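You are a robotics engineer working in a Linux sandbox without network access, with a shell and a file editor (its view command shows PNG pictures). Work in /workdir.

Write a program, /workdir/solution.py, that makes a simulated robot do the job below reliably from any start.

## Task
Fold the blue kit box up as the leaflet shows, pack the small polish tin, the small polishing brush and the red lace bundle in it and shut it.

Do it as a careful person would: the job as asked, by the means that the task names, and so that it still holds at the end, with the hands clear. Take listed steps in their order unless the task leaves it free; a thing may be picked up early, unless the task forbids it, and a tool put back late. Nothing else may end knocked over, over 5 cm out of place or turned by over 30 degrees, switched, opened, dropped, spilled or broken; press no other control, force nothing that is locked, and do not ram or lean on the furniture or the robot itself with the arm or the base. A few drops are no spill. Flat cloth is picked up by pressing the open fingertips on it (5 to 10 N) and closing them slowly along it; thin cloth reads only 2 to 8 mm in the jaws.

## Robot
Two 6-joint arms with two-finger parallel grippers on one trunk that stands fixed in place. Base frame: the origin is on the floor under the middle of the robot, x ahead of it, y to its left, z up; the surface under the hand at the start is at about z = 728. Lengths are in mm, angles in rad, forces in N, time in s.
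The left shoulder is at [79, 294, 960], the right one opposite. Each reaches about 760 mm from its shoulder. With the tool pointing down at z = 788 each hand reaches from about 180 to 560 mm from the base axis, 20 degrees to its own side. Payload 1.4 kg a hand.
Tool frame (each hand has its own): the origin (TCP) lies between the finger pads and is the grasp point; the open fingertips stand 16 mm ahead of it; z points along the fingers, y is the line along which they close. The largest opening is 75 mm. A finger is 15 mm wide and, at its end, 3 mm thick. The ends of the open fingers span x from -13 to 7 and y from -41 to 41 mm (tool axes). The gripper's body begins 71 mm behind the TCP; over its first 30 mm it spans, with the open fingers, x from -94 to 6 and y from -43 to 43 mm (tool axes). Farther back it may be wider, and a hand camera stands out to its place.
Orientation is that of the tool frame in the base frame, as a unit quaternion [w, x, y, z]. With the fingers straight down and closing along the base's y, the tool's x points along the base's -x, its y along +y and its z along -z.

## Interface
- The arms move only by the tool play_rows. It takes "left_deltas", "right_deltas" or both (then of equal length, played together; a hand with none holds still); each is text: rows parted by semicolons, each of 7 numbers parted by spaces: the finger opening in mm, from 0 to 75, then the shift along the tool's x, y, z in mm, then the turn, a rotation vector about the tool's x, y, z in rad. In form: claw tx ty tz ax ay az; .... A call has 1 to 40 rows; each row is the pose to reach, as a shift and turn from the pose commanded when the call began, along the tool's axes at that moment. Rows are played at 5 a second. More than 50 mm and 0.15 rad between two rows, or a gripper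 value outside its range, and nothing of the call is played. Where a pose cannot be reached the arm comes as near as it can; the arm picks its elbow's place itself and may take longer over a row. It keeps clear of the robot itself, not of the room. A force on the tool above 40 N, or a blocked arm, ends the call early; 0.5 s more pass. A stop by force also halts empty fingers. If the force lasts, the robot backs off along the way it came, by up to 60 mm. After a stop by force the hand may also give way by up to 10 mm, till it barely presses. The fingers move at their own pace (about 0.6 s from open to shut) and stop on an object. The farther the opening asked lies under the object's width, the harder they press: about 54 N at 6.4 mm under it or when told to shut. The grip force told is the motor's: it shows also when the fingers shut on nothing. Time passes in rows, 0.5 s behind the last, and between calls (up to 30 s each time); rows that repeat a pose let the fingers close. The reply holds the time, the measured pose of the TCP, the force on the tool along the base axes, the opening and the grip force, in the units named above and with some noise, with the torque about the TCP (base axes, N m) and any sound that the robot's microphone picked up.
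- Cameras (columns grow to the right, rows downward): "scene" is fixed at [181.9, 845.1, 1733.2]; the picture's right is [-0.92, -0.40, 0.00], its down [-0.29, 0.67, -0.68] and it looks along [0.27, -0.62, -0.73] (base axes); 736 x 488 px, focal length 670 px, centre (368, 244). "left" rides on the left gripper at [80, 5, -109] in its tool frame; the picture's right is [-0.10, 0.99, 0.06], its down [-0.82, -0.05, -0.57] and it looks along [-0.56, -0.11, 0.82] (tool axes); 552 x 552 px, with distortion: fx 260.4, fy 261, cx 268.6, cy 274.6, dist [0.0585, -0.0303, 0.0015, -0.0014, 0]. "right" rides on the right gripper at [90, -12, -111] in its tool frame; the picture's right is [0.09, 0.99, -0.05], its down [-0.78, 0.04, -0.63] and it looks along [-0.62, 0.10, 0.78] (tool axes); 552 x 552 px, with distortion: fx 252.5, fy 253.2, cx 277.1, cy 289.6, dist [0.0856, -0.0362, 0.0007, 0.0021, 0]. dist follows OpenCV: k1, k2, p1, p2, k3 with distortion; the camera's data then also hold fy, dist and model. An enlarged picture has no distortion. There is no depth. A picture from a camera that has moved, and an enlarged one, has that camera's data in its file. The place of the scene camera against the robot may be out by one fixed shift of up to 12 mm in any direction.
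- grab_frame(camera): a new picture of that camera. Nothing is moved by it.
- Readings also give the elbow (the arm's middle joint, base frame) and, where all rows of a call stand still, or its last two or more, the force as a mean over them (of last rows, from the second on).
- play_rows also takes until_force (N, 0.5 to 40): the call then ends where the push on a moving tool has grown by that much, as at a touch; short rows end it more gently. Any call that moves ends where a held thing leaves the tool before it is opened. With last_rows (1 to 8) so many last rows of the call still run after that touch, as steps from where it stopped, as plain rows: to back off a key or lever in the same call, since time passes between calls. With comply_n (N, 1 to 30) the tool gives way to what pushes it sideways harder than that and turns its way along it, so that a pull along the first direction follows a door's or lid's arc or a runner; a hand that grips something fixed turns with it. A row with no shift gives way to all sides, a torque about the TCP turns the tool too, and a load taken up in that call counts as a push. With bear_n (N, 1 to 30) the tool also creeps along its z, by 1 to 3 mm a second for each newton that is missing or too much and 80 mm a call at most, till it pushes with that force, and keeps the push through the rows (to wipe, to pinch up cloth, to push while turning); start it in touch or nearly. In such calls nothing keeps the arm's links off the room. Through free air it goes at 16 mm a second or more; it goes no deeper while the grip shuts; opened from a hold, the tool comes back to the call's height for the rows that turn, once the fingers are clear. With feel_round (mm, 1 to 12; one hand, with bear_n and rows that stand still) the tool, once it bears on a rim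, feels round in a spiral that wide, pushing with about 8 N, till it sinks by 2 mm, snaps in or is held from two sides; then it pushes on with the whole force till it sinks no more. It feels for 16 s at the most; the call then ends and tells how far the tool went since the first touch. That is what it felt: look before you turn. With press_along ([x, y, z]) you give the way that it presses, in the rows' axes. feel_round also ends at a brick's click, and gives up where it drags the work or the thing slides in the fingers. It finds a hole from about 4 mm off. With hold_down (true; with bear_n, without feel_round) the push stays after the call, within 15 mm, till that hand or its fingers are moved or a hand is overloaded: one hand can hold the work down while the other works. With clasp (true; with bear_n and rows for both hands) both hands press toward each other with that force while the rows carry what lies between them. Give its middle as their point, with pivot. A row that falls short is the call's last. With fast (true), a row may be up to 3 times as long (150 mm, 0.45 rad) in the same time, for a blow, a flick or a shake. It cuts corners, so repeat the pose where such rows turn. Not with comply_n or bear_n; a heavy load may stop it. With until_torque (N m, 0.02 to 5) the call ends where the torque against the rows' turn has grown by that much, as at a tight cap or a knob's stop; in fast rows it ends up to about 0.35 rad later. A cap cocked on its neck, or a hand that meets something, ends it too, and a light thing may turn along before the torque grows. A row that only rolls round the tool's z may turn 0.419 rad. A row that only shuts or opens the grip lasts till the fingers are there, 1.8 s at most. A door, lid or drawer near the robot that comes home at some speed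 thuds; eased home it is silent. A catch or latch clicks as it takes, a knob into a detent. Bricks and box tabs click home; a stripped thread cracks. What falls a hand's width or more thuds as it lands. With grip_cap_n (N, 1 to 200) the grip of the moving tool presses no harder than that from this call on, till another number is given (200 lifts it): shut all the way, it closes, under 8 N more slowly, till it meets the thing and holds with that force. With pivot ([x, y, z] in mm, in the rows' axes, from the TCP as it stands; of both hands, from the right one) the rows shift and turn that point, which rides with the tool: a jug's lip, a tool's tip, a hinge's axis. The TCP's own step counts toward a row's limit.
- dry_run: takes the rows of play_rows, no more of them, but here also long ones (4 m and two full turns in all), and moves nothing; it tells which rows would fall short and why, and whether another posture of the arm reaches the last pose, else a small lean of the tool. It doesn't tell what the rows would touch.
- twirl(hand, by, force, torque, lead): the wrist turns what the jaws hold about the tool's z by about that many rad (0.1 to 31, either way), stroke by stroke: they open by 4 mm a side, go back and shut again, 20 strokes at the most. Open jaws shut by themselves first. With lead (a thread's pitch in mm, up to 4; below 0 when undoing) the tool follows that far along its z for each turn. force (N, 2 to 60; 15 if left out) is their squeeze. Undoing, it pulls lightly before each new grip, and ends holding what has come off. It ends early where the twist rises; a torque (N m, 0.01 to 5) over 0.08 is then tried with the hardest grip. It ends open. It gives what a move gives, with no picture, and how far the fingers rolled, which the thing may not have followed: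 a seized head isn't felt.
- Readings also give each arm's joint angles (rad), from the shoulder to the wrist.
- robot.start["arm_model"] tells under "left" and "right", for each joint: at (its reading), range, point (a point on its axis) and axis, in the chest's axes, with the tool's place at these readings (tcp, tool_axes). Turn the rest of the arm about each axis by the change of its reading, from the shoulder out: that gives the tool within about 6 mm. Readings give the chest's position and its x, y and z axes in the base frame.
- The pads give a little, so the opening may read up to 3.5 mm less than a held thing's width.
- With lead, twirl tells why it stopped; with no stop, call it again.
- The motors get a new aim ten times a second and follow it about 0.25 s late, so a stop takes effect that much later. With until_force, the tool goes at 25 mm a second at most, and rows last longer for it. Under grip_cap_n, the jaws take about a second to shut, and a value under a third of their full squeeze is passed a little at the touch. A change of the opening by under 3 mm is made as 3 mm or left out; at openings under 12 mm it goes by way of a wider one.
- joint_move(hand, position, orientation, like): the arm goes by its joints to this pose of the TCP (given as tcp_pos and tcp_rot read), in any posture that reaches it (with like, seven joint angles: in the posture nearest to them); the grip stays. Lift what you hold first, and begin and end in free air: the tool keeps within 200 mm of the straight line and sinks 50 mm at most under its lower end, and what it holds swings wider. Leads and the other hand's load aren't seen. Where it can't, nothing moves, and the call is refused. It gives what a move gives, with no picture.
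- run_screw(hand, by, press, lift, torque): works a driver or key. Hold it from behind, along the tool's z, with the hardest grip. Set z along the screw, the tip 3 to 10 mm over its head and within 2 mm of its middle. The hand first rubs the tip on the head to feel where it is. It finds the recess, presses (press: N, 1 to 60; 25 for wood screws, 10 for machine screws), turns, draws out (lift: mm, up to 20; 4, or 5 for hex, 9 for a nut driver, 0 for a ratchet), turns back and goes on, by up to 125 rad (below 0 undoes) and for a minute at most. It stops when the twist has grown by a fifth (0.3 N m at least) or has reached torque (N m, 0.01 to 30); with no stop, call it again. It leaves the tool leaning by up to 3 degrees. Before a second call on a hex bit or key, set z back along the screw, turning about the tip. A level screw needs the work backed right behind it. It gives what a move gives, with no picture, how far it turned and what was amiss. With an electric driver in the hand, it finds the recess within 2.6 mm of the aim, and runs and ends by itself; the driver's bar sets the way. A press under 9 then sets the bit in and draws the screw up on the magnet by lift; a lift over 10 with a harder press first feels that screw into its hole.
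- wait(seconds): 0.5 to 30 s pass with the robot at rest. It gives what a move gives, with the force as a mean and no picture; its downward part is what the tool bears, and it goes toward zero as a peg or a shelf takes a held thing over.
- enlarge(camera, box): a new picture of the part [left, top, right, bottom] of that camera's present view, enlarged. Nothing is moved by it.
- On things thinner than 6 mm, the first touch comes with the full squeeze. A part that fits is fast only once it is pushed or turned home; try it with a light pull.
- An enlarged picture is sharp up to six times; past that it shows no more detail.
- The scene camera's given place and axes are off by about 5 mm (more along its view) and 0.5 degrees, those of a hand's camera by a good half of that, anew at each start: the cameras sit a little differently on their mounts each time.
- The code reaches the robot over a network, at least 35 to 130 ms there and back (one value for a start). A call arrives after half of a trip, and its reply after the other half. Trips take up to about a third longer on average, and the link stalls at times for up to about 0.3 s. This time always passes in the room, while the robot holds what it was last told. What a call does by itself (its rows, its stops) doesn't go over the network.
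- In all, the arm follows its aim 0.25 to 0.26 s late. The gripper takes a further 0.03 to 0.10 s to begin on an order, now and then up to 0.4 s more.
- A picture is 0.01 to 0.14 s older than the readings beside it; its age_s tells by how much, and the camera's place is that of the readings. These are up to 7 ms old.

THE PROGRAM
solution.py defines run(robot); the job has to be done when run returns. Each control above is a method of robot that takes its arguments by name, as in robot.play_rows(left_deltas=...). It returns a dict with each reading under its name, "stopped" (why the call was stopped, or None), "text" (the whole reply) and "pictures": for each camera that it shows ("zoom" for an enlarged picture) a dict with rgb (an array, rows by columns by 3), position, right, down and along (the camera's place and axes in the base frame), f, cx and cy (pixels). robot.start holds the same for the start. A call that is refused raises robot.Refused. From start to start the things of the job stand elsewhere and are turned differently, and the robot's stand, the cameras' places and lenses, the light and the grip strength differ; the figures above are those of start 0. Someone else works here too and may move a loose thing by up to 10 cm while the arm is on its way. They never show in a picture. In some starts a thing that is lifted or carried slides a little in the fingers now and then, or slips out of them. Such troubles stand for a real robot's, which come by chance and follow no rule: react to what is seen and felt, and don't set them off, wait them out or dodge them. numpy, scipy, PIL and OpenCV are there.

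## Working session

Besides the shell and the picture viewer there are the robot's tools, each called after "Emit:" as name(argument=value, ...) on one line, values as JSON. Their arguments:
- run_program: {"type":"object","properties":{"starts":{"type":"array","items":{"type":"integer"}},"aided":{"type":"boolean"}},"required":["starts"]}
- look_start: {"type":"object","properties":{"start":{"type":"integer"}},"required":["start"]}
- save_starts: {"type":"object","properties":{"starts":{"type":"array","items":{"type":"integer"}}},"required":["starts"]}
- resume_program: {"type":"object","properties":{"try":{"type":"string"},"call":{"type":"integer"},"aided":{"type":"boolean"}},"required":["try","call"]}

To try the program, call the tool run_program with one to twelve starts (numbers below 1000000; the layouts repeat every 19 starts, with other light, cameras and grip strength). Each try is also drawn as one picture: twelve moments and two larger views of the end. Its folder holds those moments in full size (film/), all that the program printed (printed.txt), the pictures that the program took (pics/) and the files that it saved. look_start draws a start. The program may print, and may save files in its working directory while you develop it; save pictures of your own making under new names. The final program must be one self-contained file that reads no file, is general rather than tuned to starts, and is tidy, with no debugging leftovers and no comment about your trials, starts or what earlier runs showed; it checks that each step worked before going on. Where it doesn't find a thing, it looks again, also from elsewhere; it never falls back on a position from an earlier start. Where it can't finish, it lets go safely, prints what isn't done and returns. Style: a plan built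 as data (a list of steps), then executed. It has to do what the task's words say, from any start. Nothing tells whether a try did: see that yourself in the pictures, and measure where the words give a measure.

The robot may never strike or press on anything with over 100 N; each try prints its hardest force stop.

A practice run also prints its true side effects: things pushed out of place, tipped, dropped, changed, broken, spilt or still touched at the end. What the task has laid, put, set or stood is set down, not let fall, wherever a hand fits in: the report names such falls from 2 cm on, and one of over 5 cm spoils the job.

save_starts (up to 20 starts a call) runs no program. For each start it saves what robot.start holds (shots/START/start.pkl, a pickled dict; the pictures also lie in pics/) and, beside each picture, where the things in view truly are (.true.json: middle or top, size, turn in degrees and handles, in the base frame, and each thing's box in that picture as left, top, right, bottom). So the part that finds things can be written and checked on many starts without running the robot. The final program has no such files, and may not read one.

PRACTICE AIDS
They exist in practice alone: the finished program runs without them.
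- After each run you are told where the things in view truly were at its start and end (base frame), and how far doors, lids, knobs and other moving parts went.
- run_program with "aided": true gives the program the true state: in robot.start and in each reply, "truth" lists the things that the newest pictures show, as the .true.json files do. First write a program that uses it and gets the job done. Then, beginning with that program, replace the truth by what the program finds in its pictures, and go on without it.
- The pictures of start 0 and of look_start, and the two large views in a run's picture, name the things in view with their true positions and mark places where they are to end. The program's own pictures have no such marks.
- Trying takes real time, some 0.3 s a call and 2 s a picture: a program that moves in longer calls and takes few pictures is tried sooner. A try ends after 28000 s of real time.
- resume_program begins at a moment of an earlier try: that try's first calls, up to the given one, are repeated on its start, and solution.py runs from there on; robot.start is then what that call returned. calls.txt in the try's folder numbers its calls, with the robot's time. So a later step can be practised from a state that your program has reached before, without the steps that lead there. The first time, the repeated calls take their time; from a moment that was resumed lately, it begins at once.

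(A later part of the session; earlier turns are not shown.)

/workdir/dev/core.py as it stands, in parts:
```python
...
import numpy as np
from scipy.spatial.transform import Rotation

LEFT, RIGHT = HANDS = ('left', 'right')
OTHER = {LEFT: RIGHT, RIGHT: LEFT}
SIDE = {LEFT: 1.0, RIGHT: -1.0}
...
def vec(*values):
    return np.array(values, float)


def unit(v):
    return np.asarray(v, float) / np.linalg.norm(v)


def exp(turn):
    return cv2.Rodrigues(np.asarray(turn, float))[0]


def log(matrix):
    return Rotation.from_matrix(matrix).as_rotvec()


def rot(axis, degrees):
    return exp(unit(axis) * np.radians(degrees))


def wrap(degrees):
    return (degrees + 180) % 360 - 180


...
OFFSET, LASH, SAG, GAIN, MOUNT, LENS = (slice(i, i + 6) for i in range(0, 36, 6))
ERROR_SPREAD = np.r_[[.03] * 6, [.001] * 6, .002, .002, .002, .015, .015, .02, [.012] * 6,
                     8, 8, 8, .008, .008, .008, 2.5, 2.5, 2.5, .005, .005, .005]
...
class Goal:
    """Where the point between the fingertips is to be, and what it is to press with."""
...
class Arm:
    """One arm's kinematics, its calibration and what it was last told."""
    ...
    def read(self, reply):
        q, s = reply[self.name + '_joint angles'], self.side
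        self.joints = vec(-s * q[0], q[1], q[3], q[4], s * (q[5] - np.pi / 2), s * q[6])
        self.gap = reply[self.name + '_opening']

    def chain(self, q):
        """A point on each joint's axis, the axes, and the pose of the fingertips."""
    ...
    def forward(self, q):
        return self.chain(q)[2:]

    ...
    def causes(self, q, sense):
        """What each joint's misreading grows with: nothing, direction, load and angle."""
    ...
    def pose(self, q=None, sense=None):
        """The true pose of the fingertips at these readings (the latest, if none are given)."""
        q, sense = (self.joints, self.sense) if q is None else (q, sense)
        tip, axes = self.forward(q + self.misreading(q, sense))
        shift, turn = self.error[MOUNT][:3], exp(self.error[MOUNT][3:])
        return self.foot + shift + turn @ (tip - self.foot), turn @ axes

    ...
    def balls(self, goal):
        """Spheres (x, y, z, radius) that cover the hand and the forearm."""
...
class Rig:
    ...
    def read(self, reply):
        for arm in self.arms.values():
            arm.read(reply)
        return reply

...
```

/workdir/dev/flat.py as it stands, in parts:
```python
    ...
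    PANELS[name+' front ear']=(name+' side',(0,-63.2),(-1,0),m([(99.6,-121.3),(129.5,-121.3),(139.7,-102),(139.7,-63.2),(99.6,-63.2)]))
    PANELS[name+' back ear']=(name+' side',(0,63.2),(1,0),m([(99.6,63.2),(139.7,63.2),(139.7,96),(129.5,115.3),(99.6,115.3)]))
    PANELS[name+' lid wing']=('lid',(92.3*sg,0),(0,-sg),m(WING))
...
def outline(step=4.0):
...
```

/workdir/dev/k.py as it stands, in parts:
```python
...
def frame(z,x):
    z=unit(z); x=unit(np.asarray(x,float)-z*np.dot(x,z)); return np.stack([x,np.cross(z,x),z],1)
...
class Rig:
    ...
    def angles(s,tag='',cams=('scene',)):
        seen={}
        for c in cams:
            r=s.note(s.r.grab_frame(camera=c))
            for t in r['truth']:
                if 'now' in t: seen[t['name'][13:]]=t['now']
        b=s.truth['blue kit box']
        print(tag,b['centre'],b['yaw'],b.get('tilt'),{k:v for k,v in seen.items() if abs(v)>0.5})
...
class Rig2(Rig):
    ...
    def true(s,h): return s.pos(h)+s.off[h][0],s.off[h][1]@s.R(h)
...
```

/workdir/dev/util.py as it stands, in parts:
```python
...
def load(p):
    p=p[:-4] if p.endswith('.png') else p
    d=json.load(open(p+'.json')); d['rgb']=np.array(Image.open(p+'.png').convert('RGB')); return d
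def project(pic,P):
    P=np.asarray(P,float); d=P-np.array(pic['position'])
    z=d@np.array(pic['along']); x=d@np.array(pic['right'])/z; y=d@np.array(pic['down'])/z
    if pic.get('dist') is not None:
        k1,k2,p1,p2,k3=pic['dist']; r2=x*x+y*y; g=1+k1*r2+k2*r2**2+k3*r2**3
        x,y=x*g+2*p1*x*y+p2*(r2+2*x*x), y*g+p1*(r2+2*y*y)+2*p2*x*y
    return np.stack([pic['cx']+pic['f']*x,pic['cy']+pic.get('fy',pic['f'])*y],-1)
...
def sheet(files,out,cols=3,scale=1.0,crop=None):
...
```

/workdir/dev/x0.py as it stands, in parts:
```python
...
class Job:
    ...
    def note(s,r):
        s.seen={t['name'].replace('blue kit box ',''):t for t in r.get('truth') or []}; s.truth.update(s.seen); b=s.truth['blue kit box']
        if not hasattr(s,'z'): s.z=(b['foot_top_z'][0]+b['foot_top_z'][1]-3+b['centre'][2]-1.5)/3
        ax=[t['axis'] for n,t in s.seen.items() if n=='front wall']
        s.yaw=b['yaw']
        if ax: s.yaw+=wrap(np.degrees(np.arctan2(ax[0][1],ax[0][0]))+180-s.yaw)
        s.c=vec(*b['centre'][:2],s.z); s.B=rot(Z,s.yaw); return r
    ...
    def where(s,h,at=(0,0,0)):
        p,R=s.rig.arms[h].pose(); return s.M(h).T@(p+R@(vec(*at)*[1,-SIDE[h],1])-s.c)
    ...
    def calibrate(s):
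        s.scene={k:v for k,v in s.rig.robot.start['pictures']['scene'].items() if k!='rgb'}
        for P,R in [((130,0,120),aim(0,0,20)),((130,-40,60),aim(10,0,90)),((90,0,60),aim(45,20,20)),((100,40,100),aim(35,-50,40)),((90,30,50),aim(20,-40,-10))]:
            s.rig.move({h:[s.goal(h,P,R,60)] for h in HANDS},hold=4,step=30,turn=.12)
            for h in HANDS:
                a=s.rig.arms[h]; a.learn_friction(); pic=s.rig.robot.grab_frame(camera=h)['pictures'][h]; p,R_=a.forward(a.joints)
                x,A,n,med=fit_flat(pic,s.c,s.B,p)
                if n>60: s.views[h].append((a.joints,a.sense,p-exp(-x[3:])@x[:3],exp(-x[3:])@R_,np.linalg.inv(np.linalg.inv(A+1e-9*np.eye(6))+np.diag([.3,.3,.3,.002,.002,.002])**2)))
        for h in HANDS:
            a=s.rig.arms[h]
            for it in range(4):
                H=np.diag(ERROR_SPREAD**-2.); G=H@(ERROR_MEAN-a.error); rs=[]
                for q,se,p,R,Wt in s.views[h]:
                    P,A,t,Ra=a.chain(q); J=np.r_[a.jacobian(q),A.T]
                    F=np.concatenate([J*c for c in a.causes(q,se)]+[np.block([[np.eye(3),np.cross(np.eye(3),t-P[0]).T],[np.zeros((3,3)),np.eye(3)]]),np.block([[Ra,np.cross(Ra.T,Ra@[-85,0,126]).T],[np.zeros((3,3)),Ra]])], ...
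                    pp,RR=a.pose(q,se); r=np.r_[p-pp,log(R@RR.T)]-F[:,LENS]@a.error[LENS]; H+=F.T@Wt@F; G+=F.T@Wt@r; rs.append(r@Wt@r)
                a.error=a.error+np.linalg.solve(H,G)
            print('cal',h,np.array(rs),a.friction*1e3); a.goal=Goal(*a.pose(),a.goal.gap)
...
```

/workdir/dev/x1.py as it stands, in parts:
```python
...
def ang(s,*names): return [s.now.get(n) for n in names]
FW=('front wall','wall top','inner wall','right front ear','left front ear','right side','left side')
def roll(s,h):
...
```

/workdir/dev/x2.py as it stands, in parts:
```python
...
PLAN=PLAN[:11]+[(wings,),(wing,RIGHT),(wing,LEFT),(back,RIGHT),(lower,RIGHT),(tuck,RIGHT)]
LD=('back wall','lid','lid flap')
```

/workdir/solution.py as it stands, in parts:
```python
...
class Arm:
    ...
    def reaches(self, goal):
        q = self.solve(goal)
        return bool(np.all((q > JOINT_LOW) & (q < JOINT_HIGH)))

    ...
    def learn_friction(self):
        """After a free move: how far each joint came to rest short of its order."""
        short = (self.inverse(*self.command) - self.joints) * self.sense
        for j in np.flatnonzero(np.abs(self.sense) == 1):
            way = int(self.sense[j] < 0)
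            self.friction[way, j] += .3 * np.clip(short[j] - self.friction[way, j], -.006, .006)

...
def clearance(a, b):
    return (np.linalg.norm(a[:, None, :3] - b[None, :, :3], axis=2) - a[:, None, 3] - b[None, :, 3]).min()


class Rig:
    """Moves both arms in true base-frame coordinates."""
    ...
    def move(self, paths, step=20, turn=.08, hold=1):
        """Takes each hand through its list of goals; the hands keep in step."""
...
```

View /tmp/s.png

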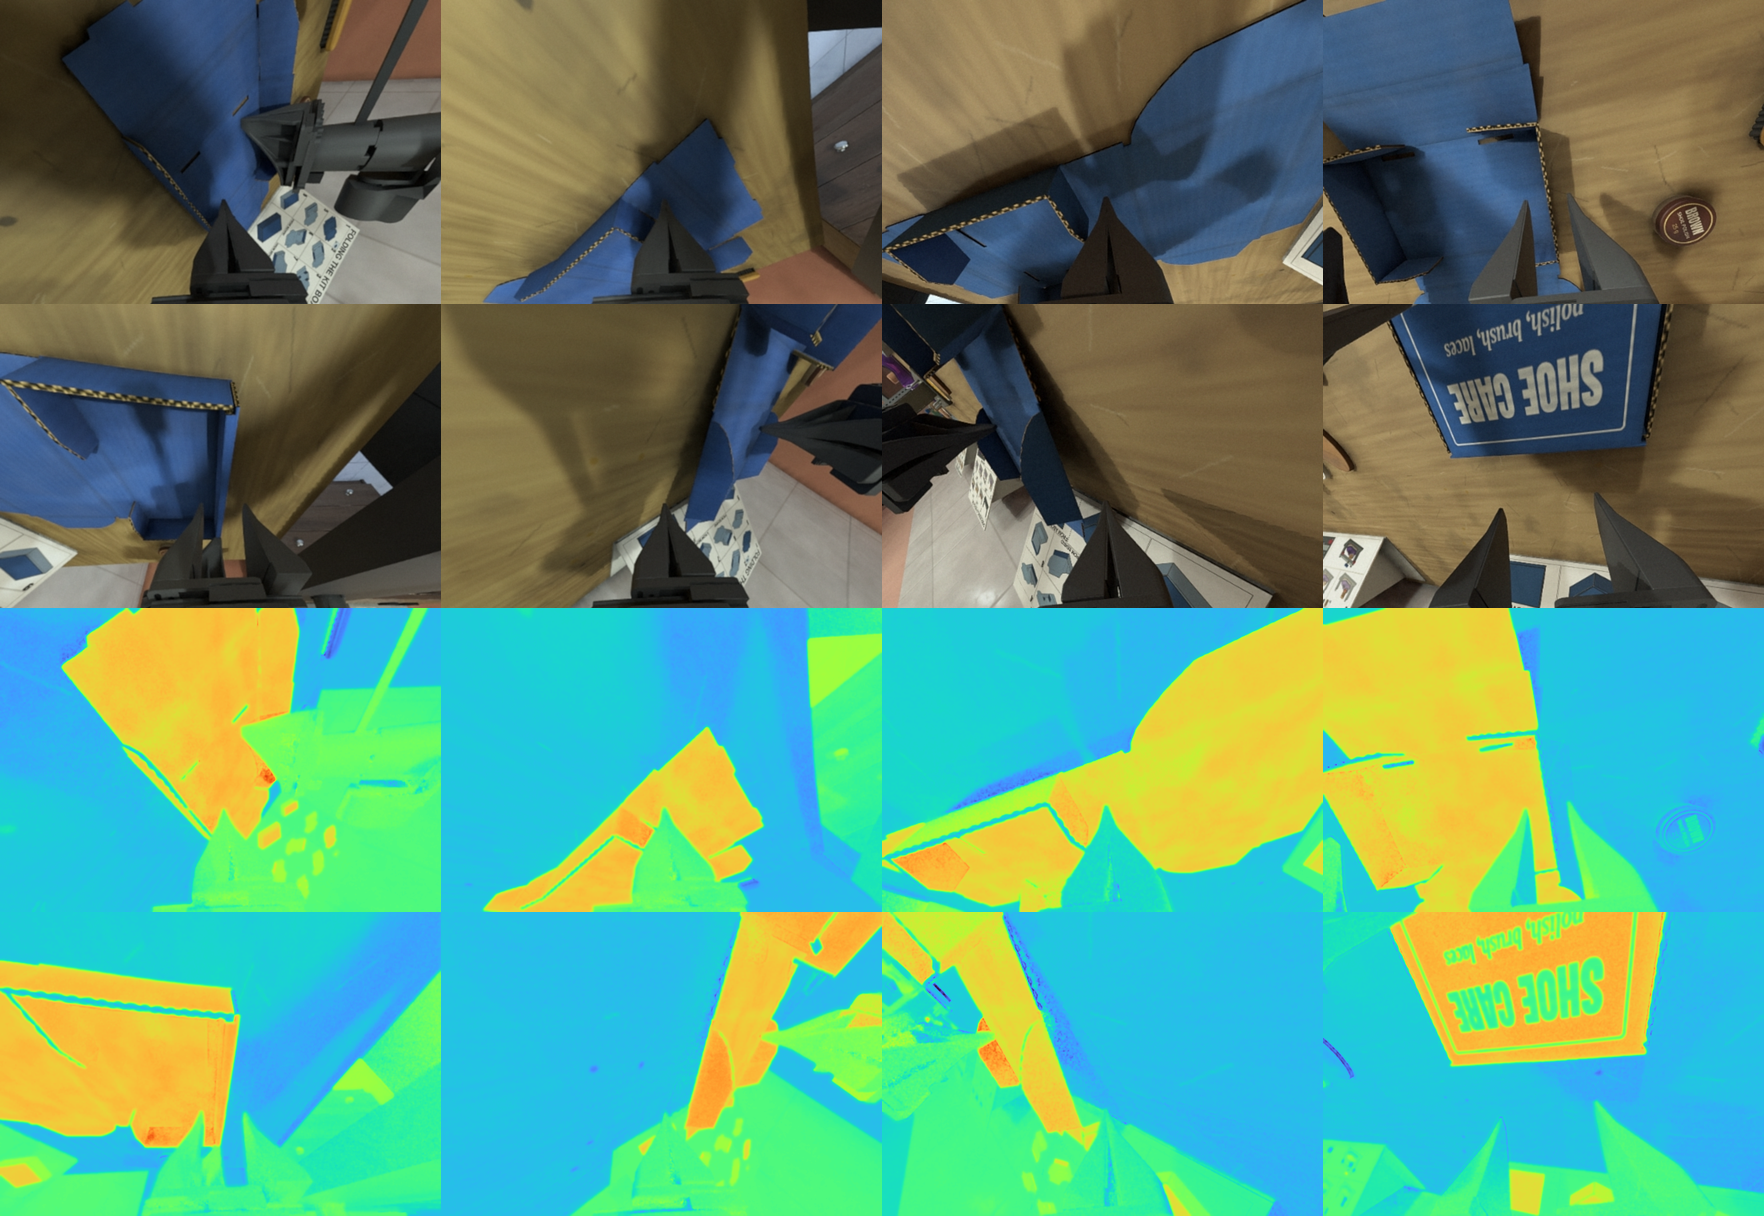

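```bash
mkdir -p /workdir/src; cd /workdir/src; cp ../dev/core.py a_core.py; cat > b_box.py <<'E'


# ----------------------------------------------------------- the box's shape
#
# Box frame: the origin is on the table under the middle of the floor, X runs along
# the front wall to the right, Y from the front wall to the lid, and Z is up.

CARD = 3.0


def flipped(outline):
    return [(-x, y) for x, y in reversed(outline)]


def symmetric(half):
    return half + flipped(half)


def cut_blank():
    """For each panel: the panel it hangs on, a point on the crease, its axis, and the convex outline."""
    panels = {
        'floor': (None, (0, 0), X, symmetric([(96.5, -66.5), (96.5, 66.5)])),
        'front wall': ('floor', (0, -66.5), -X, symmetric([(98, -111.5), (98, -66.5)])),
        'wall top': ('front wall', (0, -111.5), -X, symmetric([(94, -118.5), (94, -111.5)])),
        'inner wall': ('wall top', (0, -118.5), -X, symmetric([(90.3, -160.6), (94, -118.5)])),
        'back wall': ('floor', (0, 66.5), X, symmetric([(96.5, 66.5), (96.5, 111.5)])),
        'lid': ('back wall', (0, 111.5), X, symmetric([(92.3, 111.5), (92.3, 234.5)])),
        'flap': ('lid', (0, 234.5), X, symmetric([(87, 234.5), (76, 270.8)]))}
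    for hand, drawn in (RIGHT, list), (LEFT, flipped):
        s, side = -SIDE[hand], hand + ' side'
        panels.update({
            side: ('floor', (96.5 * s, 0), -s * Y, drawn([(96.5, -63.5), (141.5, -63.5), (141.5, 63.5), (96.5, 63.5)])),
            hand + ' front ear': (side, (0, -63.2), -X, drawn(
                [(99.6, -121.3), (129.5, -121.3), (139.7, -102), (139.7, -63.2), (99.6, -63.2)])),
            hand + ' back ear': (side, (0, 63.2), X, drawn(
                [(99.6, 63.2), (139.7, 63.2), (139.7, 96), (129.5, 115.3), (99.6, 115.3)])),
            hand + ' wing': ('lid', (92.3 * s, 0), -s * Y, drawn(
                [(92.3, 118), (98, 119.5), (104, 123), (110, 128.5), (116, 136), (129, 159), (129, 213.5),
                 (92.3, 227.5)])),
            hand + ' tab': ('inner wall', (0, -160.6), -X, drawn([(36, -160.6), (38, -163.6), (68, -163.6), (70, -160.6)]))})
    return panels


class Panel:
    """One rigid piece of the blank, with points spread along the rims of its two faces."""

    def __init__(self, parent, point, axis, outline):
        self.parent, self.point, self.axis = parent, vec(*point, CARD / 2), axis
        corners = np.c_[outline, np.zeros(len(outline))]
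        runs = np.roll(corners, -1, 0) - corners
        self.corners = np.r_[corners, corners + CARD * Z]
        self.normals = np.array([np.cross(unit(run), Z) for run in runs])
        self.bounds = (self.normals * corners).sum(1)
        rim = [(corner + run * (k + .5) / count + z * Z, unit(run))
               for corner, run in zip(corners, runs) for count in [int(np.linalg.norm(run) / 5)]
               for k in range(count) for z in (0, CARD)]
        self.rim, self.tangents = map(np.array, zip(*rim))

    def covers(self, points):
        return (points @ self.normals.T <= self.bounds).all(-1)


PANELS = {name: Panel(*data) for name, data in cut_blank().items()}
CREASES = [name for name in PANELS if name != 'floor' and not name.endswith('tab')]
ON_CREASE = {name: np.any([other.covers(panel.rim + .5 * np.cross(panel.tangents, Z)) for key, other in PANELS.items()
                           if key == panel.parent or other.parent == name], 0) for name, panel in PANELS.items()}


def lineage(name):
    """The creases that move a panel."""
    return [] if name == 'floor' else lineage(PANELS[name].parent) + [name]


class Box:
    """Where the box stands and how far each crease is folded, in degrees."""

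    def __init__(self, origin, yaw, angles=None):
        self.origin, self.yaw = np.array(origin, float), yaw
        self.angles = dict(angles or dict.fromkeys(CREASES, 0.0))

    @property
    def axes(self):
        return rot(Z, self.yaw)

    def frames(self):
        """For each panel the turn and the shift that take it from the drawing to the base frame."""
        frames = {None: (self.axes, self.origin)}
        for name, panel in PANELS.items():
            turn, shift = frames[panel.parent]
            fold = rot(panel.axis, self.angles.get(name, 0))
            frames[name] = turn @ fold, shift + turn @ (panel.point - fold @ panel.point)
        del frames[None]
        return frames

    def solids(self):
        return [PANELS[name].corners @ turn.T + shift for name, (turn, shift) in self.frames().items()]

    def cast(self, eye, targets):
        """How far toward each target the card is first met (1 is there), and whether on a blue face."""
        nearest, blue = np.full(targets.shape[:-1], np.inf), np.zeros(targets.shape[:-1], bool)
        for name, (turn, shift) in self.frames().items():
            start, rays = (eye - shift) @ turn, (targets - eye) @ turn
            for z in (0, CARD):
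                far = (z - start[2]) / (rays[..., 2] + 1e-12)
                hit = PANELS[name].covers(start + rays * far[..., None]) & (far > 0) & (far < nearest)
                nearest[hit], blue[hit] = far[hit], (z > 0) == (start[2] > 0)
        return nearest, blue

    def edges(self, view, names=PANELS):
        """Where a view should show blue end: points, the way out of the blue in the picture, and panels."""
        frames, eye = self.frames(), view.camera()[0]
        points = np.concatenate([PANELS[n].rim @ frames[n][0].T + frames[n][1] for n in names])
        tangents = np.concatenate([PANELS[n].tangents @ frames[n][0].T for n in names])
        creased = np.concatenate([ON_CREASE[n] for n in names])
        owners = np.concatenate([[n] * len(PANELS[n].rim) for n in names])
        across = np.cross(tangents, points - eye)
        across *= (np.linalg.norm(points - eye, axis=1) / np.linalg.norm(across, axis=1) / view.focal[0])[:, None]
        nearest, blue = self.cast(eye, points + vec(-2.2, -.7, 0, .7, 2.2)[:, None, None] * across)
        blue |= creased & (np.abs(nearest - 1) < .02)
        bare = np.where(creased, np.isinf(nearest), ~blue)
        sign = (blue[:2].all(0) & bare[3:].all(0)) * 1.0 - (blue[3:].all(0) & bare[:2].all(0))
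        pixels = view.project(points)
        keep = (sign != 0) & (nearest[2] > .99) & (sample(view.free, pixels) > .99)
        out = (view.project(points + sign[:, None] * across) - pixels)[keep]
        return points[keep], out / np.linalg.norm(out, axis=1)[:, None], owners[keep]
E
cat > c_view.py <<'E'


# ---------------------------------------------------------------- pictures

def sample(image, pixels):
    """The image at these pixel positions, 0 outside it."""
    if not pixels.size:
        return np.zeros(pixels.shape[:-1])
    grid = pixels.astype(np.float32).reshape(-1, pixels.shape[-2], 2)
    return cv2.remap(image, grid, None, cv2.INTER_LINEAR).reshape(pixels.shape[:-1] + image.shape[2:])


def blur(image, sigma):
    return cv2.GaussianBlur(image.astype(np.float32), (0, 0), sigma)


def fill(image, points, value=1):
    cv2.fillConvexPoly(image, cv2.convexHull(np.rint(np.clip(points, -4000, 4000) * 8).astype(np.int32)), value, shift=3)


class Grid:
    """A square raster over the table; columns run along the base's x, rows along its y."""

    def __init__(self, middle, reach, cell):
        self.cell, self.corner = cell, np.asarray(middle[:2], float) - reach
        steps = [np.arange(0, 2 * r, cell) for r in np.broadcast_to(reach, 2)]
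        self.xy = np.stack(np.meshgrid(*steps), -1) + self.corner
        self.shape = self.xy.shape[:2]

    def at(self, z):
        return np.dstack([self.xy, np.full(self.shape, z)])

    def cells(self, points):
        return (points[..., :2] - self.corner) / self.cell

    def paint(self, solids):
        image = np.zeros(self.shape, np.float32)
        for solid in solids:
            fill(image, self.cells(solid))
        return image


class View:
    """A hand camera's picture, with the arm's readings at that moment."""

    def __init__(self, picture, arm, other):
        self.arm, self.joints, self.sense = arm, arm.joints, arm.sense
        tip, axes = arm.forward(arm.joints)
        self.eye = (picture['position'] - tip) @ axes
        self.lens = axes.T @ np.array([picture[k] for k in ('right', 'down', 'along')]).T
        self.focal, self.centre = vec(picture['f'], picture.get('fy', picture['f'])), vec(picture['cx'], picture['cy']) - .5
        self.distortion = picture.get('dist', np.zeros(5))
        self.wobble = np.zeros(6)           # this picture's own error of pose
        self.rgb = blur(picture['rgb'], .7)
        self.free = self.unhidden(other)
        red, blue = self.rgb[..., 0], self.rgb[..., 2]
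        tint = np.log((blue + 4) / (red + 4))
        seen = tint[self.free > 0]
        card = np.clip(np.median(seen[seen > np.percentile(seen, 99) - .3]), .5, 1.1)
        wood = np.median(np.r_[seen[seen < card - .9], card - 1.2])
        self.tint = ((tint - wood) / (card - wood)).astype(np.float32)      # 0 on wood, 1 on card
        self.blueness = (blue - np.exp(wood) * red).astype(np.float32)

    def unhidden(self, other):
        """1 where the picture shows neither this hand nor the other arm."""
        free, half = np.ones(self.rgb.shape[:2], np.float32), self.arm.gap / 2
        finger = [(5, -1, 1), (5, 4, 1), (-6, -1, 1), (-6, 4, 1), (9, -2, -30), (8, 14, -40), (6, -4, -80), (6, 26, -80),
                  (-60, -2, -68), (-60, 24, -68)]
        parts = [[(x, s * (half + y), z) for x, y, z in finger] for s in (1, -1)]
        parts += [[(x, y, z) for x in (8, -94) for y in (-62, 0, 62) for z in (-76, -150)]]
        for part in parts:
            fill(free, self.pixels((part - self.eye) @ self.lens), 0)
        eye, axes = self.camera()
        for *middle, radius in other.balls(Goal(*other.pose(), other.gap)):
            local = (middle - eye) @ axes
            if local[2] > radius:
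                ring = np.array([rot(local, a) @ unit(np.cross(local, X)) for a in range(0, 360, 30)])
                fill(free, self.pixels(local + (radius + 6) * ring), 0)
        return cv2.erode(free, np.ones((9, 9)), borderValue=0)

    def camera(self):
        tip, axes = self.arm.pose(self.joints, self.sense)
        error = self.arm.error[LENS]
        return (tip + axes @ (self.eye + error[:3]) + self.wobble[:3],
                exp(self.wobble[3:]) @ axes @ exp(error[3:]) @ self.lens)

    def sensitivity(self):
        """How the camera shifts and turns with each of the arm's errors."""
        points, directions, _, axes = self.arm.chain(self.joints)
        eye, one, none = self.camera()[0], np.eye(3), np.zeros((3, 3))
        joints = np.c_[np.cross(directions, eye - points), directions].T
        return np.hstack([joints * cause for cause in self.arm.causes(self.joints, self.sense)]
                         + [np.block([[one, np.cross(one, eye - points[0]).T, axes, none], [none, one, none, axes]])])

    def pixels(self, local):
        k1, k2, p1, p2, k3 = self.distortion
        x, y = np.moveaxis(local[..., :2] / np.maximum(local[..., 2:], 1), -1, 0)
        r = np.minimum(x * x + y * y, 2.6)
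        gain, near = 1 + k1 * r + k2 * r ** 2 + k3 * r ** 3, r < 2.6
        return self.centre + self.focal * np.stack([x * gain + near * (2 * p1 * x * y + p2 * (r + 2 * x * x)),
                                                    y * gain + near * (2 * p2 * x * y + p1 * (r + 2 * y * y))], -1)

    def project(self, points):
        eye, axes = self.camera()
        return self.pixels((points - eye) @ axes)

    def shadow(self, points, z):
        """Where the lines of sight through the points meet the level z."""
        eye = self.camera()[0]
        return eye + (points - eye) * (eye[2] - z) / np.maximum(eye[2] - points[..., 2:], 20)

    def find_edges(self, pixels, out, reach):
        """How far along its way out the blue ends near each pixel, and whether it does."""
        steps = np.arange(-reach - 2.5, reach + 2.6, .5)
        lines = pixels[:, None] + out[:, None] * steps[:, None]
        blue, tint, free = (sample(image, lines) for image in (self.blueness, self.tint, self.free))
        drop = (blue[:, 2:-6] - blue[:, 6:-2]) / (np.abs(blue[:, :-8]) + 8)
        real = (tint[:, :-8] > .65) & (tint[:, :-8] - tint[:, 7:-1] > .22) & (tint[:, 7:-1] < .68) & (free[:, 8:] > .5)
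        merit = (drop * real * (1 - .5 * (steps[4:-4] / reach) ** 2))[:, 1:-1]
        row, best = np.arange(len(pixels)), merit.argmax(1) + 1
        before, peak, after = (drop[row, best + k] for k in (-1, 0, 1))
        nudge = np.clip((before - after) / (2 * (before - 2 * peak + after) - 1e-6), -1, 1)
        return steps[4:-4][best] + .5 * nudge, merit[row, best - 1] > .15


# ------------------------------------------------------------ finding the box

WOBBLE = vec(.4, .4, .4, .002, .002, .002)


def match_silhouette(box, views, reach, turns):
    """The box, shifted and turned so that it covers most blue and least else in the views."""
    grid = Grid(box.origin, reach + 290, 5)
    stencil, best = Grid(box.origin, 290, 5), (-np.inf, box)
    maps = [sample(np.interp(v.tint, (.2, .45, .65, .85), (-1, -.2, -.2, 1)).astype(np.float32) * v.free,
                   v.project(grid.at(box.origin[2]))) for v in views]
    for turn in turns:
        turned = Box(box.origin, wrap(box.yaw + turn), box.angles)
        solids = turned.solids()
        cuts = np.cumsum([len(solid) for solid in solids])[:-1]
        score = sum(cv2.matchTemplate(
            image, stencil.paint(np.split(v.shadow(np.concatenate(solids), box.origin[2]), cuts)), cv2.TM_CCORR)
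            for v, image in zip(views, maps))
        _, top, _, cell = cv2.minMaxLoc(score)
        if top > best[0]:
            turned.origin[:2] += vec(*cell) * grid.cell - reach
            best = top, turned
    return best[1], best[0] * grid.cell ** 2


def support(box, views, names=PANELS, reach=2):
    """How many edge points of these panels the views should show, and how many they do."""
    due = met = 0
    for view in views:
        points, out, _ = box.edges(view, names)
        due, met = due + len(points), met + view.find_edges(view.project(points), out, reach)[1].sum()
    return due, met


def scan_crease(box, views, crease, angles):
    """Sets the crease to the angle that the views bear out best."""
    names, expected, merits = [n for n in PANELS if crease in lineage(n)], box.angles[crease], {}
    for box.angles[crease] in angles:
        due, met = support(box, views, names, 2.5)
        merits[box.angles[crease]] = met - .4 * due - .03 * abs(box.angles[crease] - expected)
    box.angles[crease] = max(merits, key=merits.get)


class Fit:
    """Least squares over the box, each view's wobble and, if asked for, the errors of both arms."""

    def __init__(self, box, views, spread, doubts=None):
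        self.box, self.views = box, views
        self.arms = list(doubts or ())
        blocks = [np.diag(np.r_[spread] ** 2.0), *(doubts or {}).values()]
        blocks += [np.diag((WOBBLE if doubts else 2 * WOBBLE) ** 2)] * len(views)
        ends = np.cumsum([len(block) for block in blocks])
        self.parts = {key: slice(a, b) for key, a, b in zip([box, *self.arms, *views], [0, *ends], ends)}
        self.prior = self.weight = block_diag(*map(np.linalg.inv, blocks))
        self.change = np.zeros(ends[-1])

    def slopes(self, view, points, out, owners):
        """How far each point moves along its way in the picture, for each unknown."""
        pixels = view.project(points + np.r_[np.zeros((1, 3)), .01 * np.eye(3)][:, None])
        pull = 100 * ((pixels[1:] - pixels[0]) * out).sum(-1).T
        slopes, frames = np.zeros((len(points), len(self.change))), self.box.frames()
        slopes[:, :3], slopes[:, 3] = pull, np.radians(np.cross(points - self.box.origin, pull)[:, 2])
        for k, crease in enumerate(CREASES):
            (turn, shift), panel = frames[crease], PANELS[crease]
            moved = np.isin(owners, [n for n in PANELS if crease in lineage(n)])
            slopes[:, 4 + k] = moved * np.radians(np.cross(points - turn @ panel.point - shift, pull) @ turn @ panel.axis)
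        slopes[:, self.parts[view]] = -np.c_[pull, np.cross(points - view.camera()[0], pull)]
        if self.arms:
            slopes[:, self.parts[view.arm]] = slopes[:, self.parts[view]] @ view.sensitivity()
        return slopes

    def solve(self, slopes, misses, scale):
        """One robust step that moves the points by their misses."""
        slopes, misses, step = np.concatenate(slopes), np.concatenate(misses), np.zeros(len(self.change))
        for width in (3 * scale, 1.5 * scale, scale, scale):
            weighted = slopes.T * (.1 / width ** 2 / (1 + ((misses - slopes @ step) / width) ** 2) ** 2)
            self.weight = self.prior + weighted @ slopes
            step = np.linalg.solve(self.weight, weighted @ misses - self.prior @ self.change)
        self.apply(step)

    def apply(self, step):
        self.change = self.change + step
        self.box.origin, self.box.yaw = self.box.origin + step[:3], self.box.yaw + step[3]
        for crease, more in zip(CREASES, step[4:]):
            self.box.angles[crease] += more
        for arm in self.arms:
            arm.error = arm.error + step[self.parts[arm]]
        for view in self.views:
            view.wobble = view.wobble + step[self.parts[view]]

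    def undo(self):
        self.apply(-self.change)

    def doubt(self, arm):
        return np.linalg.inv(self.weight)[self.parts[arm], self.parts[arm]]

    def pull_to(self, sightings):
        """Roughly brings the box to where each view by itself shows it."""
        aims = {view: view.project(np.concatenate(seen.solids())) for view, seen in sightings.items()}
        for _ in range(4):
            slopes, misses = [], []
            for view, aim in aims.items():
                keep = sample(view.free, aim) > .5
                points = np.concatenate(self.box.solids())[keep]
                for way in np.eye(2):
                    slopes.append(self.slopes(view, points, way, np.array(['floor'] * len(points))))
                    misses.append((aim[keep] - view.project(points)) @ way)
            self.solve(slopes, misses, max(8, np.abs(np.concatenate(misses)).mean()))

    def follow_edges(self, reaches):
        for reach in reaches:
            slopes, misses = [], []
            for view in self.views:
                points, out, owners = self.box.edges(view)
                miss, met = view.find_edges(view.project(points), out, reach)
                slopes.append(self.slopes(view, points[met], out[met], owners[met]))
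                misses.append(miss[met])
            self.solve(slopes, misses, max(reach / 4, .7))
E
sed -i 's/^from scipy.spatial.transform import Rotation/from scipy.linalg import block_diag\nfrom scipy.spatial.transform import Rotation/' a_core.py
cat > ../dev/lib.py <<'E'
"""offline: all of src/ in one namespace + helpers"""
import glob,pickle,json,time,sys
for f in sorted(glob.glob('/workdir/src/[a-y]_*.py')): exec(compile(open(f).read(),f,'exec'))
from util import sheet
np.set_printoptions(precision=1,suppress=True,linewidth=200)
STARTS=sorted(int(p.split('/')[-1]) for p in glob.glob('/workdir/shots/*'))
def truth(n):
    out={}
    for m in [k for k in STARTS if k%19==n%19 and k!=n]+[n]:
        for f in glob.glob(f'/workdir/shots/{m}/pics/*.true.json'):
            T=json.load(open(f)); T=T if isinstance(T,list) else T.get('things',T); out.update({t['name']:t for t in T})
    return out
def start_views(n):
    s=pickle.load(open(f'/workdir/shots/{n}/start.pkl','rb')); arms={h:Arm(h,s) for h in HANDS}
    return arms,[View(s['pictures'][h],arms[h],arms[OTHER[h]]) for h in HANDS]
def draw(box,v,gain=1.0):
    im=np.clip(v.rgb*gain*(.6+.4*v.free[...,None])+(1-v.free[...,None])*[25,0,0],0,255).astype(np.uint8)
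    p,o,_=box.edges(v); px=v.project(p); met=v.find_edges(px,o,2)[1]
    for q,m in zip(np.rint(px).astype(int),met): im[q[1],q[0]]=(0,255,0) if m else (255,0,0)
    return im
E
cat > ../dev/t1.py <<'E'
from lib import *
ims=[]
for n in STARTS[::int(sys.argv[1])]:
    t0=time.time(); arms,views=start_views(n); T=truth(n)['blue kit box']
    S={v:match_silhouette(Box((420,0,728),0),[v],300,range(0,360,6)) for v in views}; t1=time.time()
    best=max(S.values(),key=lambda s:s[1])[0]; box=Box(best.origin,best.yaw)
    good={v:s[0] for v,s in S.items() if s[1]>30000 and abs(wrap(s[0].yaw-best.yaw))<20}
    fit=Fit(box,list(good),[300,300,8,60]+[.01]*14,{a:np.diag(ERROR_SPREAD**2) for a in arms.values()})
    fit.pull_to(good); fit.follow_edges((16,12,8,5,3,3))
    print(n,[int(s[1]/1000) for s in S.values()],len(good),box.origin-T['centre']+[0,0,1.5],round(wrap(box.yaw-T['yaw']),1),[support(box,[v]) for v in views],'%.1f %.1f'%(t1-t0,time.time()-t1))
    ims+=[draw(box,v)[:440] for v in views]
sheet(ims[:6],'/tmp/s.png',3)
E
cd ../dev; python3 t1.py 5 | sed 's/np.int64//g'
```

```text
0 [77, 52] 2 [-0.9  3.6  1.2] 3.4 [(250, (244)), (324, (321))] 0.2 0.3
5 [65, 61] 2 [-3.6 -5.6  0.1] -0.3 [(204, (199)), (287, (284))] 0.2 0.3
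10 [76, 86] 2 [1.2 4.4 6.9] -0.9 [(306, (302)), (366, (363))] 0.2 0.3
15 [73, 66] 2 [-9.1  2.4 -5.8] -1.7 [(341, (331)), (268, (264))] 0.2 0.3
96 [89, 92] 2 [-3.1  1.1  4.8] 1.1 [(401, (344)), (391, (325))] 0.2 0.3
101 [84, 87] 2 [ 1.3 -0.6 -2.2] 0.3 [(362, (358)), (357, (354))] 0.2 0.3
106 [65, 80] 2 [-1.9 -0.4 -0.5] 0.2 [(349, (345)), (247, (243))] 0.2 0.3
111 [64, 85] 1 [-3.6 -0.5 -1.2] -0.0 [(145, (6)), (376, (350))] 0.2 0.2
116 [65, 97] 2 [ 3.6  2.2 -4.5] 1.0 [(317, (287)), (325, (284))] 0.2 0.3
121 [76, 63] 2 [-2.5  4.2  0.6] 2.3 [(345, (337)), (378, (376))] 0.2 0.3
126 [80, 72] 2 [ 0.6  4.1 -0.2] 0.4 [(390, (354)), (339, (314))] 0.2 0.3
131 [87, 93] 2 [-6.8 -5.7 -6. ] 1.2 [(267, (263)), (276, (263))] 0.2 0.3
```

View /tmp/s.png

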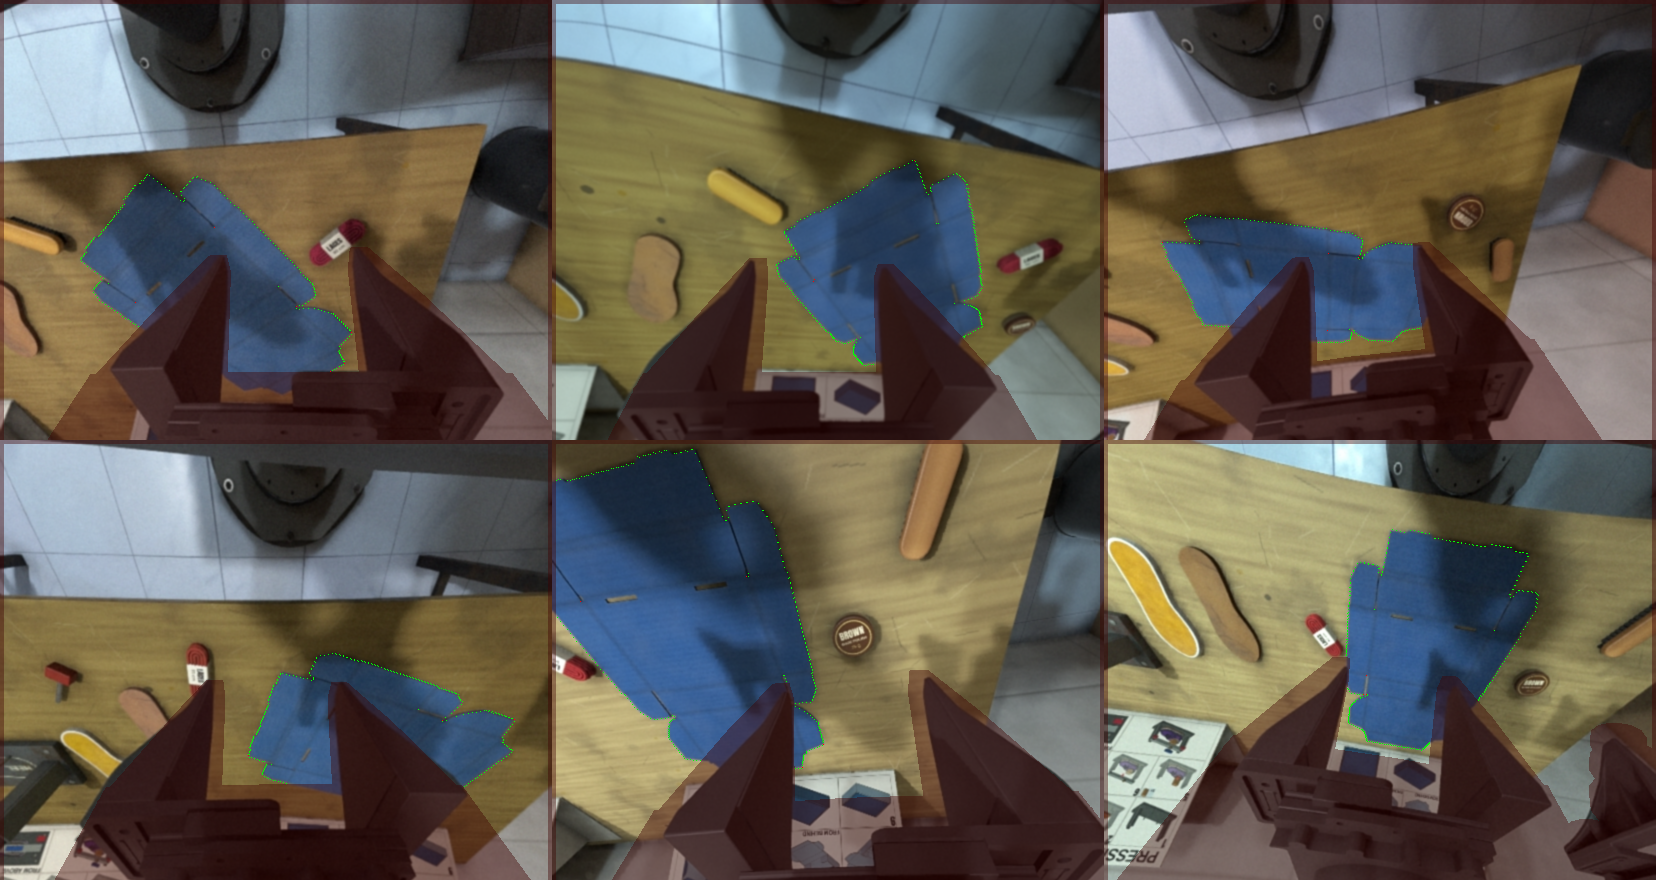

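```bash
cd /workdir/dev; cat >> lib.py <<'E'
def start_fit(n):
    arms,views=start_views(n)
    box=match_silhouette(Box((420,0,728),0),views,300,range(0,360,6))[0]
    S={v:match_silhouette(box,[v],60,range(-12,13,3)) for v in views}
    good={v:s[0] for v,s in S.items() if s[1]>25000}
    fit=Fit(box,list(good),[300,300,8,60]+[.01]*14,{a:np.diag(ERROR_SPREAD**2) for a in arms.values()})
    fit.pull_to(good); fit.follow_edges((16,12,8,5,3,3)); return arms,views,box
def true_in(box,n,name):
    T=truth(n); b=T['blue kit box']; t=T[name]; d=box.yaw-b['yaw']
    return box.origin+rot(Z,d)@(vec(*t['centre'])-b['centre'])*[1,1,0]+Z*t['size'][2],t['yaw']+d
NAMES={'tin':'small polish tin','brush':'small polishing brush','laces':'red lace bundle'}
E
cat > t2.py <<'E'
from lib import *
ims={k:[] for k in NAMES}
for n in STARTS:
    arms,views,box=start_fit(n); T=truth(n)['blue kit box']; e=box.origin-T['centre']+[0,0,1.5]; sp=[support(box,[v]) for v in views]
    if np.abs(e).max()>14 or min(m/max(d,1) for d,m in sp)<.8: print(n,e,round(wrap(box.yaw-T['yaw']),1),[(d,int(m)) for d,m in sp])
    for k,name in NAMES.items():
        if truth(n)[name]['size']!=truth(0)[name]['size'] or truth(n)[name]['tilt']: print(n,truth(n)[name])
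        p,yaw=true_in(box,n,name); g=Grid(p,55,1)
        v=max(views,key=lambda v:sample(v.free,v.project(g.at(p[2]))).mean()-1e-4*np.linalg.norm(v.camera()[0]-p))
        ims[k].append(np.clip(sample(v.rgb,v.project(g.at(p[2]))),0,255).astype(np.uint8))
sheet(sum((v[:48] for v in ims.values()),[]),'/tmp/s.png',16)
E
python3 t2.py
```

```text
2 [-17.7   7.6  -3.4] 4.0 [(41, 0), (366, 331)]
3 [-2.6  3.7  5.9] -4.1 [(252, 245), (377, 262)]
11 [ 36.9 -97.5   1.5] -176.8 [(309, 185), (236, 141)]
14 [ 0.4 -0.4 -5. ] 0.1 [(379, 281), (292, 235)]
99 [ 32.  -88.3   0.5] -175.7 [(281, 146), (354, 193)]
106 [ 43.8 -92.1   1.2] -176.3 [(387, 224), (201, 117)]
109 [-3.7 -1.5 -4.2] -0.1 [(353, 252), (300, 208)]
111 [-1.4 -3.8 -0.1] -0.5 [(139, 25), (376, 350)]
113 [-5.4  2.6 -1.5] 0.5 [(368, 261), (386, 279)]
128 [-2.5 -0.8 -5.5] 0.1 [(202, 138), (306, 251)]
132 [-3.   3.3 -2.7] 0.8 [(236, 191), (392, 285)]
```

View /tmp/s.png

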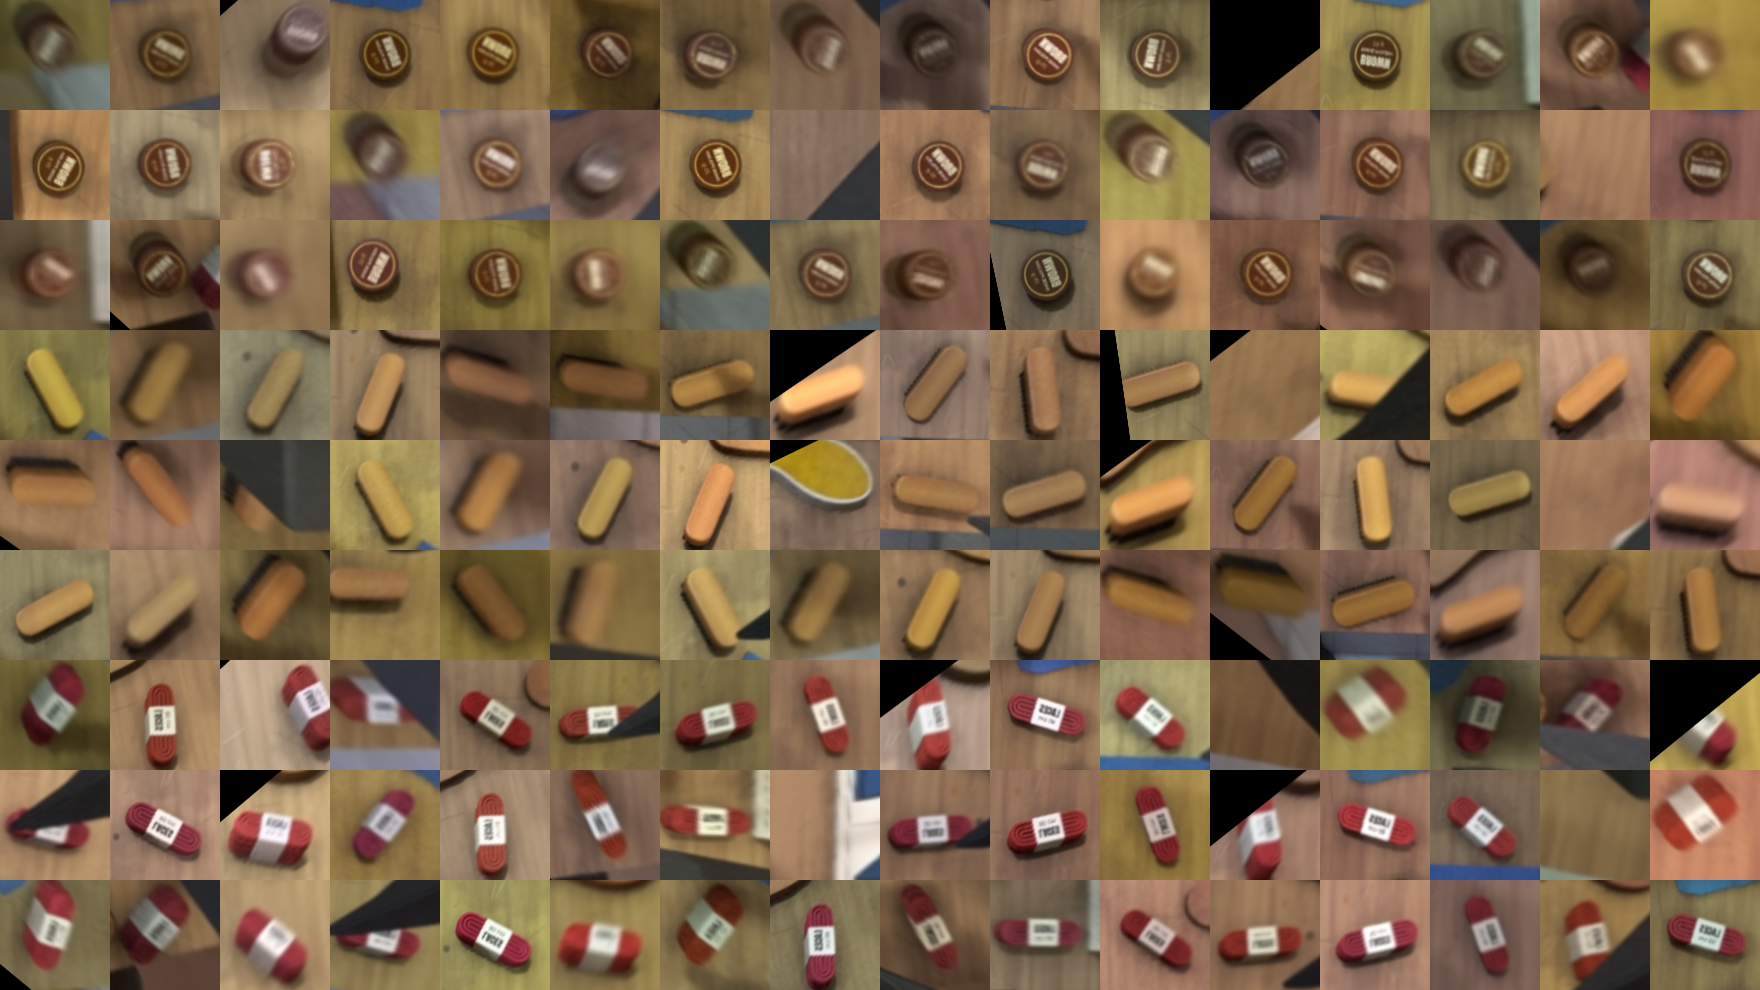

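```bash
cd /workdir/dev; mv mk.py mk_old.py; cat > mk.py <<'E'
"""mk.py [extra dev files] [@run:step] [:stop] [final] -> solution.py from src/*.py (+ hook.py unless 'final')"""
import sys,base64,glob,re
src=''.join(open(f).read() for f in sorted(glob.glob('/workdir/src/[a-z]_*.py'))); st='\nSTATE=None\n'; stop=99
for a in sys.argv[1:]:
    if a[0]=='@':
        r,k=a[1:].split(':'); d=glob.glob(f'/workdir/runs/{int(r):03d}_*')[0]; f=glob.glob(f'{d}/ck{k}_*.pkl')[0]; n=int(re.findall(r'_(\d+)\.pkl',f)[0])
        st=f'\nSTATE={base64.b64encode(open(f,"rb").read())!r}\nSTATE_AT=({n},{k})\n'; print('resume',d.split('/')[-1],'call',n)
    elif a[0]==':': stop=int(a[1:])
    elif a!='final': src+=open(f'/workdir/dev/{a}.py').read()
if 'final' not in sys.argv: src+=open('/workdir/dev/hook.py').read()+st+f'STOP={stop}\n'
open('/workdir/solution.py','w').write(src); compile(src,'s','exec')
E
cat ../src/[abc]_*.py > ../solution.py; cat >> ../solution.py <<'E'
import pickle
HAND0=np.array([[0,-1,0],[-1,0,0],[0,0,-1.]]).T
def aim(lean=0,az=0,spin=0): return rot(Z,az)@rot(Y,lean)@rot(Z,spin-az)@HAND0
def G(h,P,R,gap=0):
    M=rot(Z,-90)@np.diag([-SIDE[h],1,1]); return Goal(728*Z+M@vec(*P),M@R@np.diag([1,-SIDE[h],1]),gap)
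SV=[((140,390,180),aim(0,0,0)),((160,460,150),aim(0,0,-50)),((330,430,175),aim(0,0,40)),((220,480,160),aim(0,0,115))]
def run(robot):
    rig=Rig(robot); out=[]
    for P,R in SV:
        rig.move({h:[G(h,P,R)] for h in HANDS},step=40,turn=.14,hold=4)
        for h in HANDS:
            a=rig.arms[h]; a.learn_friction(); out.append((h,dict(robot.grab_frame(camera=h)['pictures'][h]),{k:(b.joints,b.sense,b.gap) for k,b in rig.arms.items()}))
    pickle.dump(out,open('survey.pkl','wb'))
E
cd ..; python3 - <<'E'
exec(open('solution.py').read())
s=pickle.load(open('shots/0/start.pkl','rb')); A={h:Arm(h,s) for h in HANDS}
for P,R in SV: print(np.round(A[LEFT].solve(G(LEFT,P,R)),2),A[LEFT].reaches(G(LEFT,P,R)),clearance(*[A[h].balls(G(h,P,R)) for h in HANDS]))
E
```

```text
[-0.4   0.54  1.36  1.24 -0.    0.4 ] True 160.8008995603941
[-0.24  0.7   1.22  1.22 -0.    1.12] True 134.11200023858396
[ 0.    0.53  1.4   1.22 -0.   -0.7 ] True 474.04706805674584
[-0.29  0.6   1.35  1.2  -0.   -1.72] True 237.75981411042704
```

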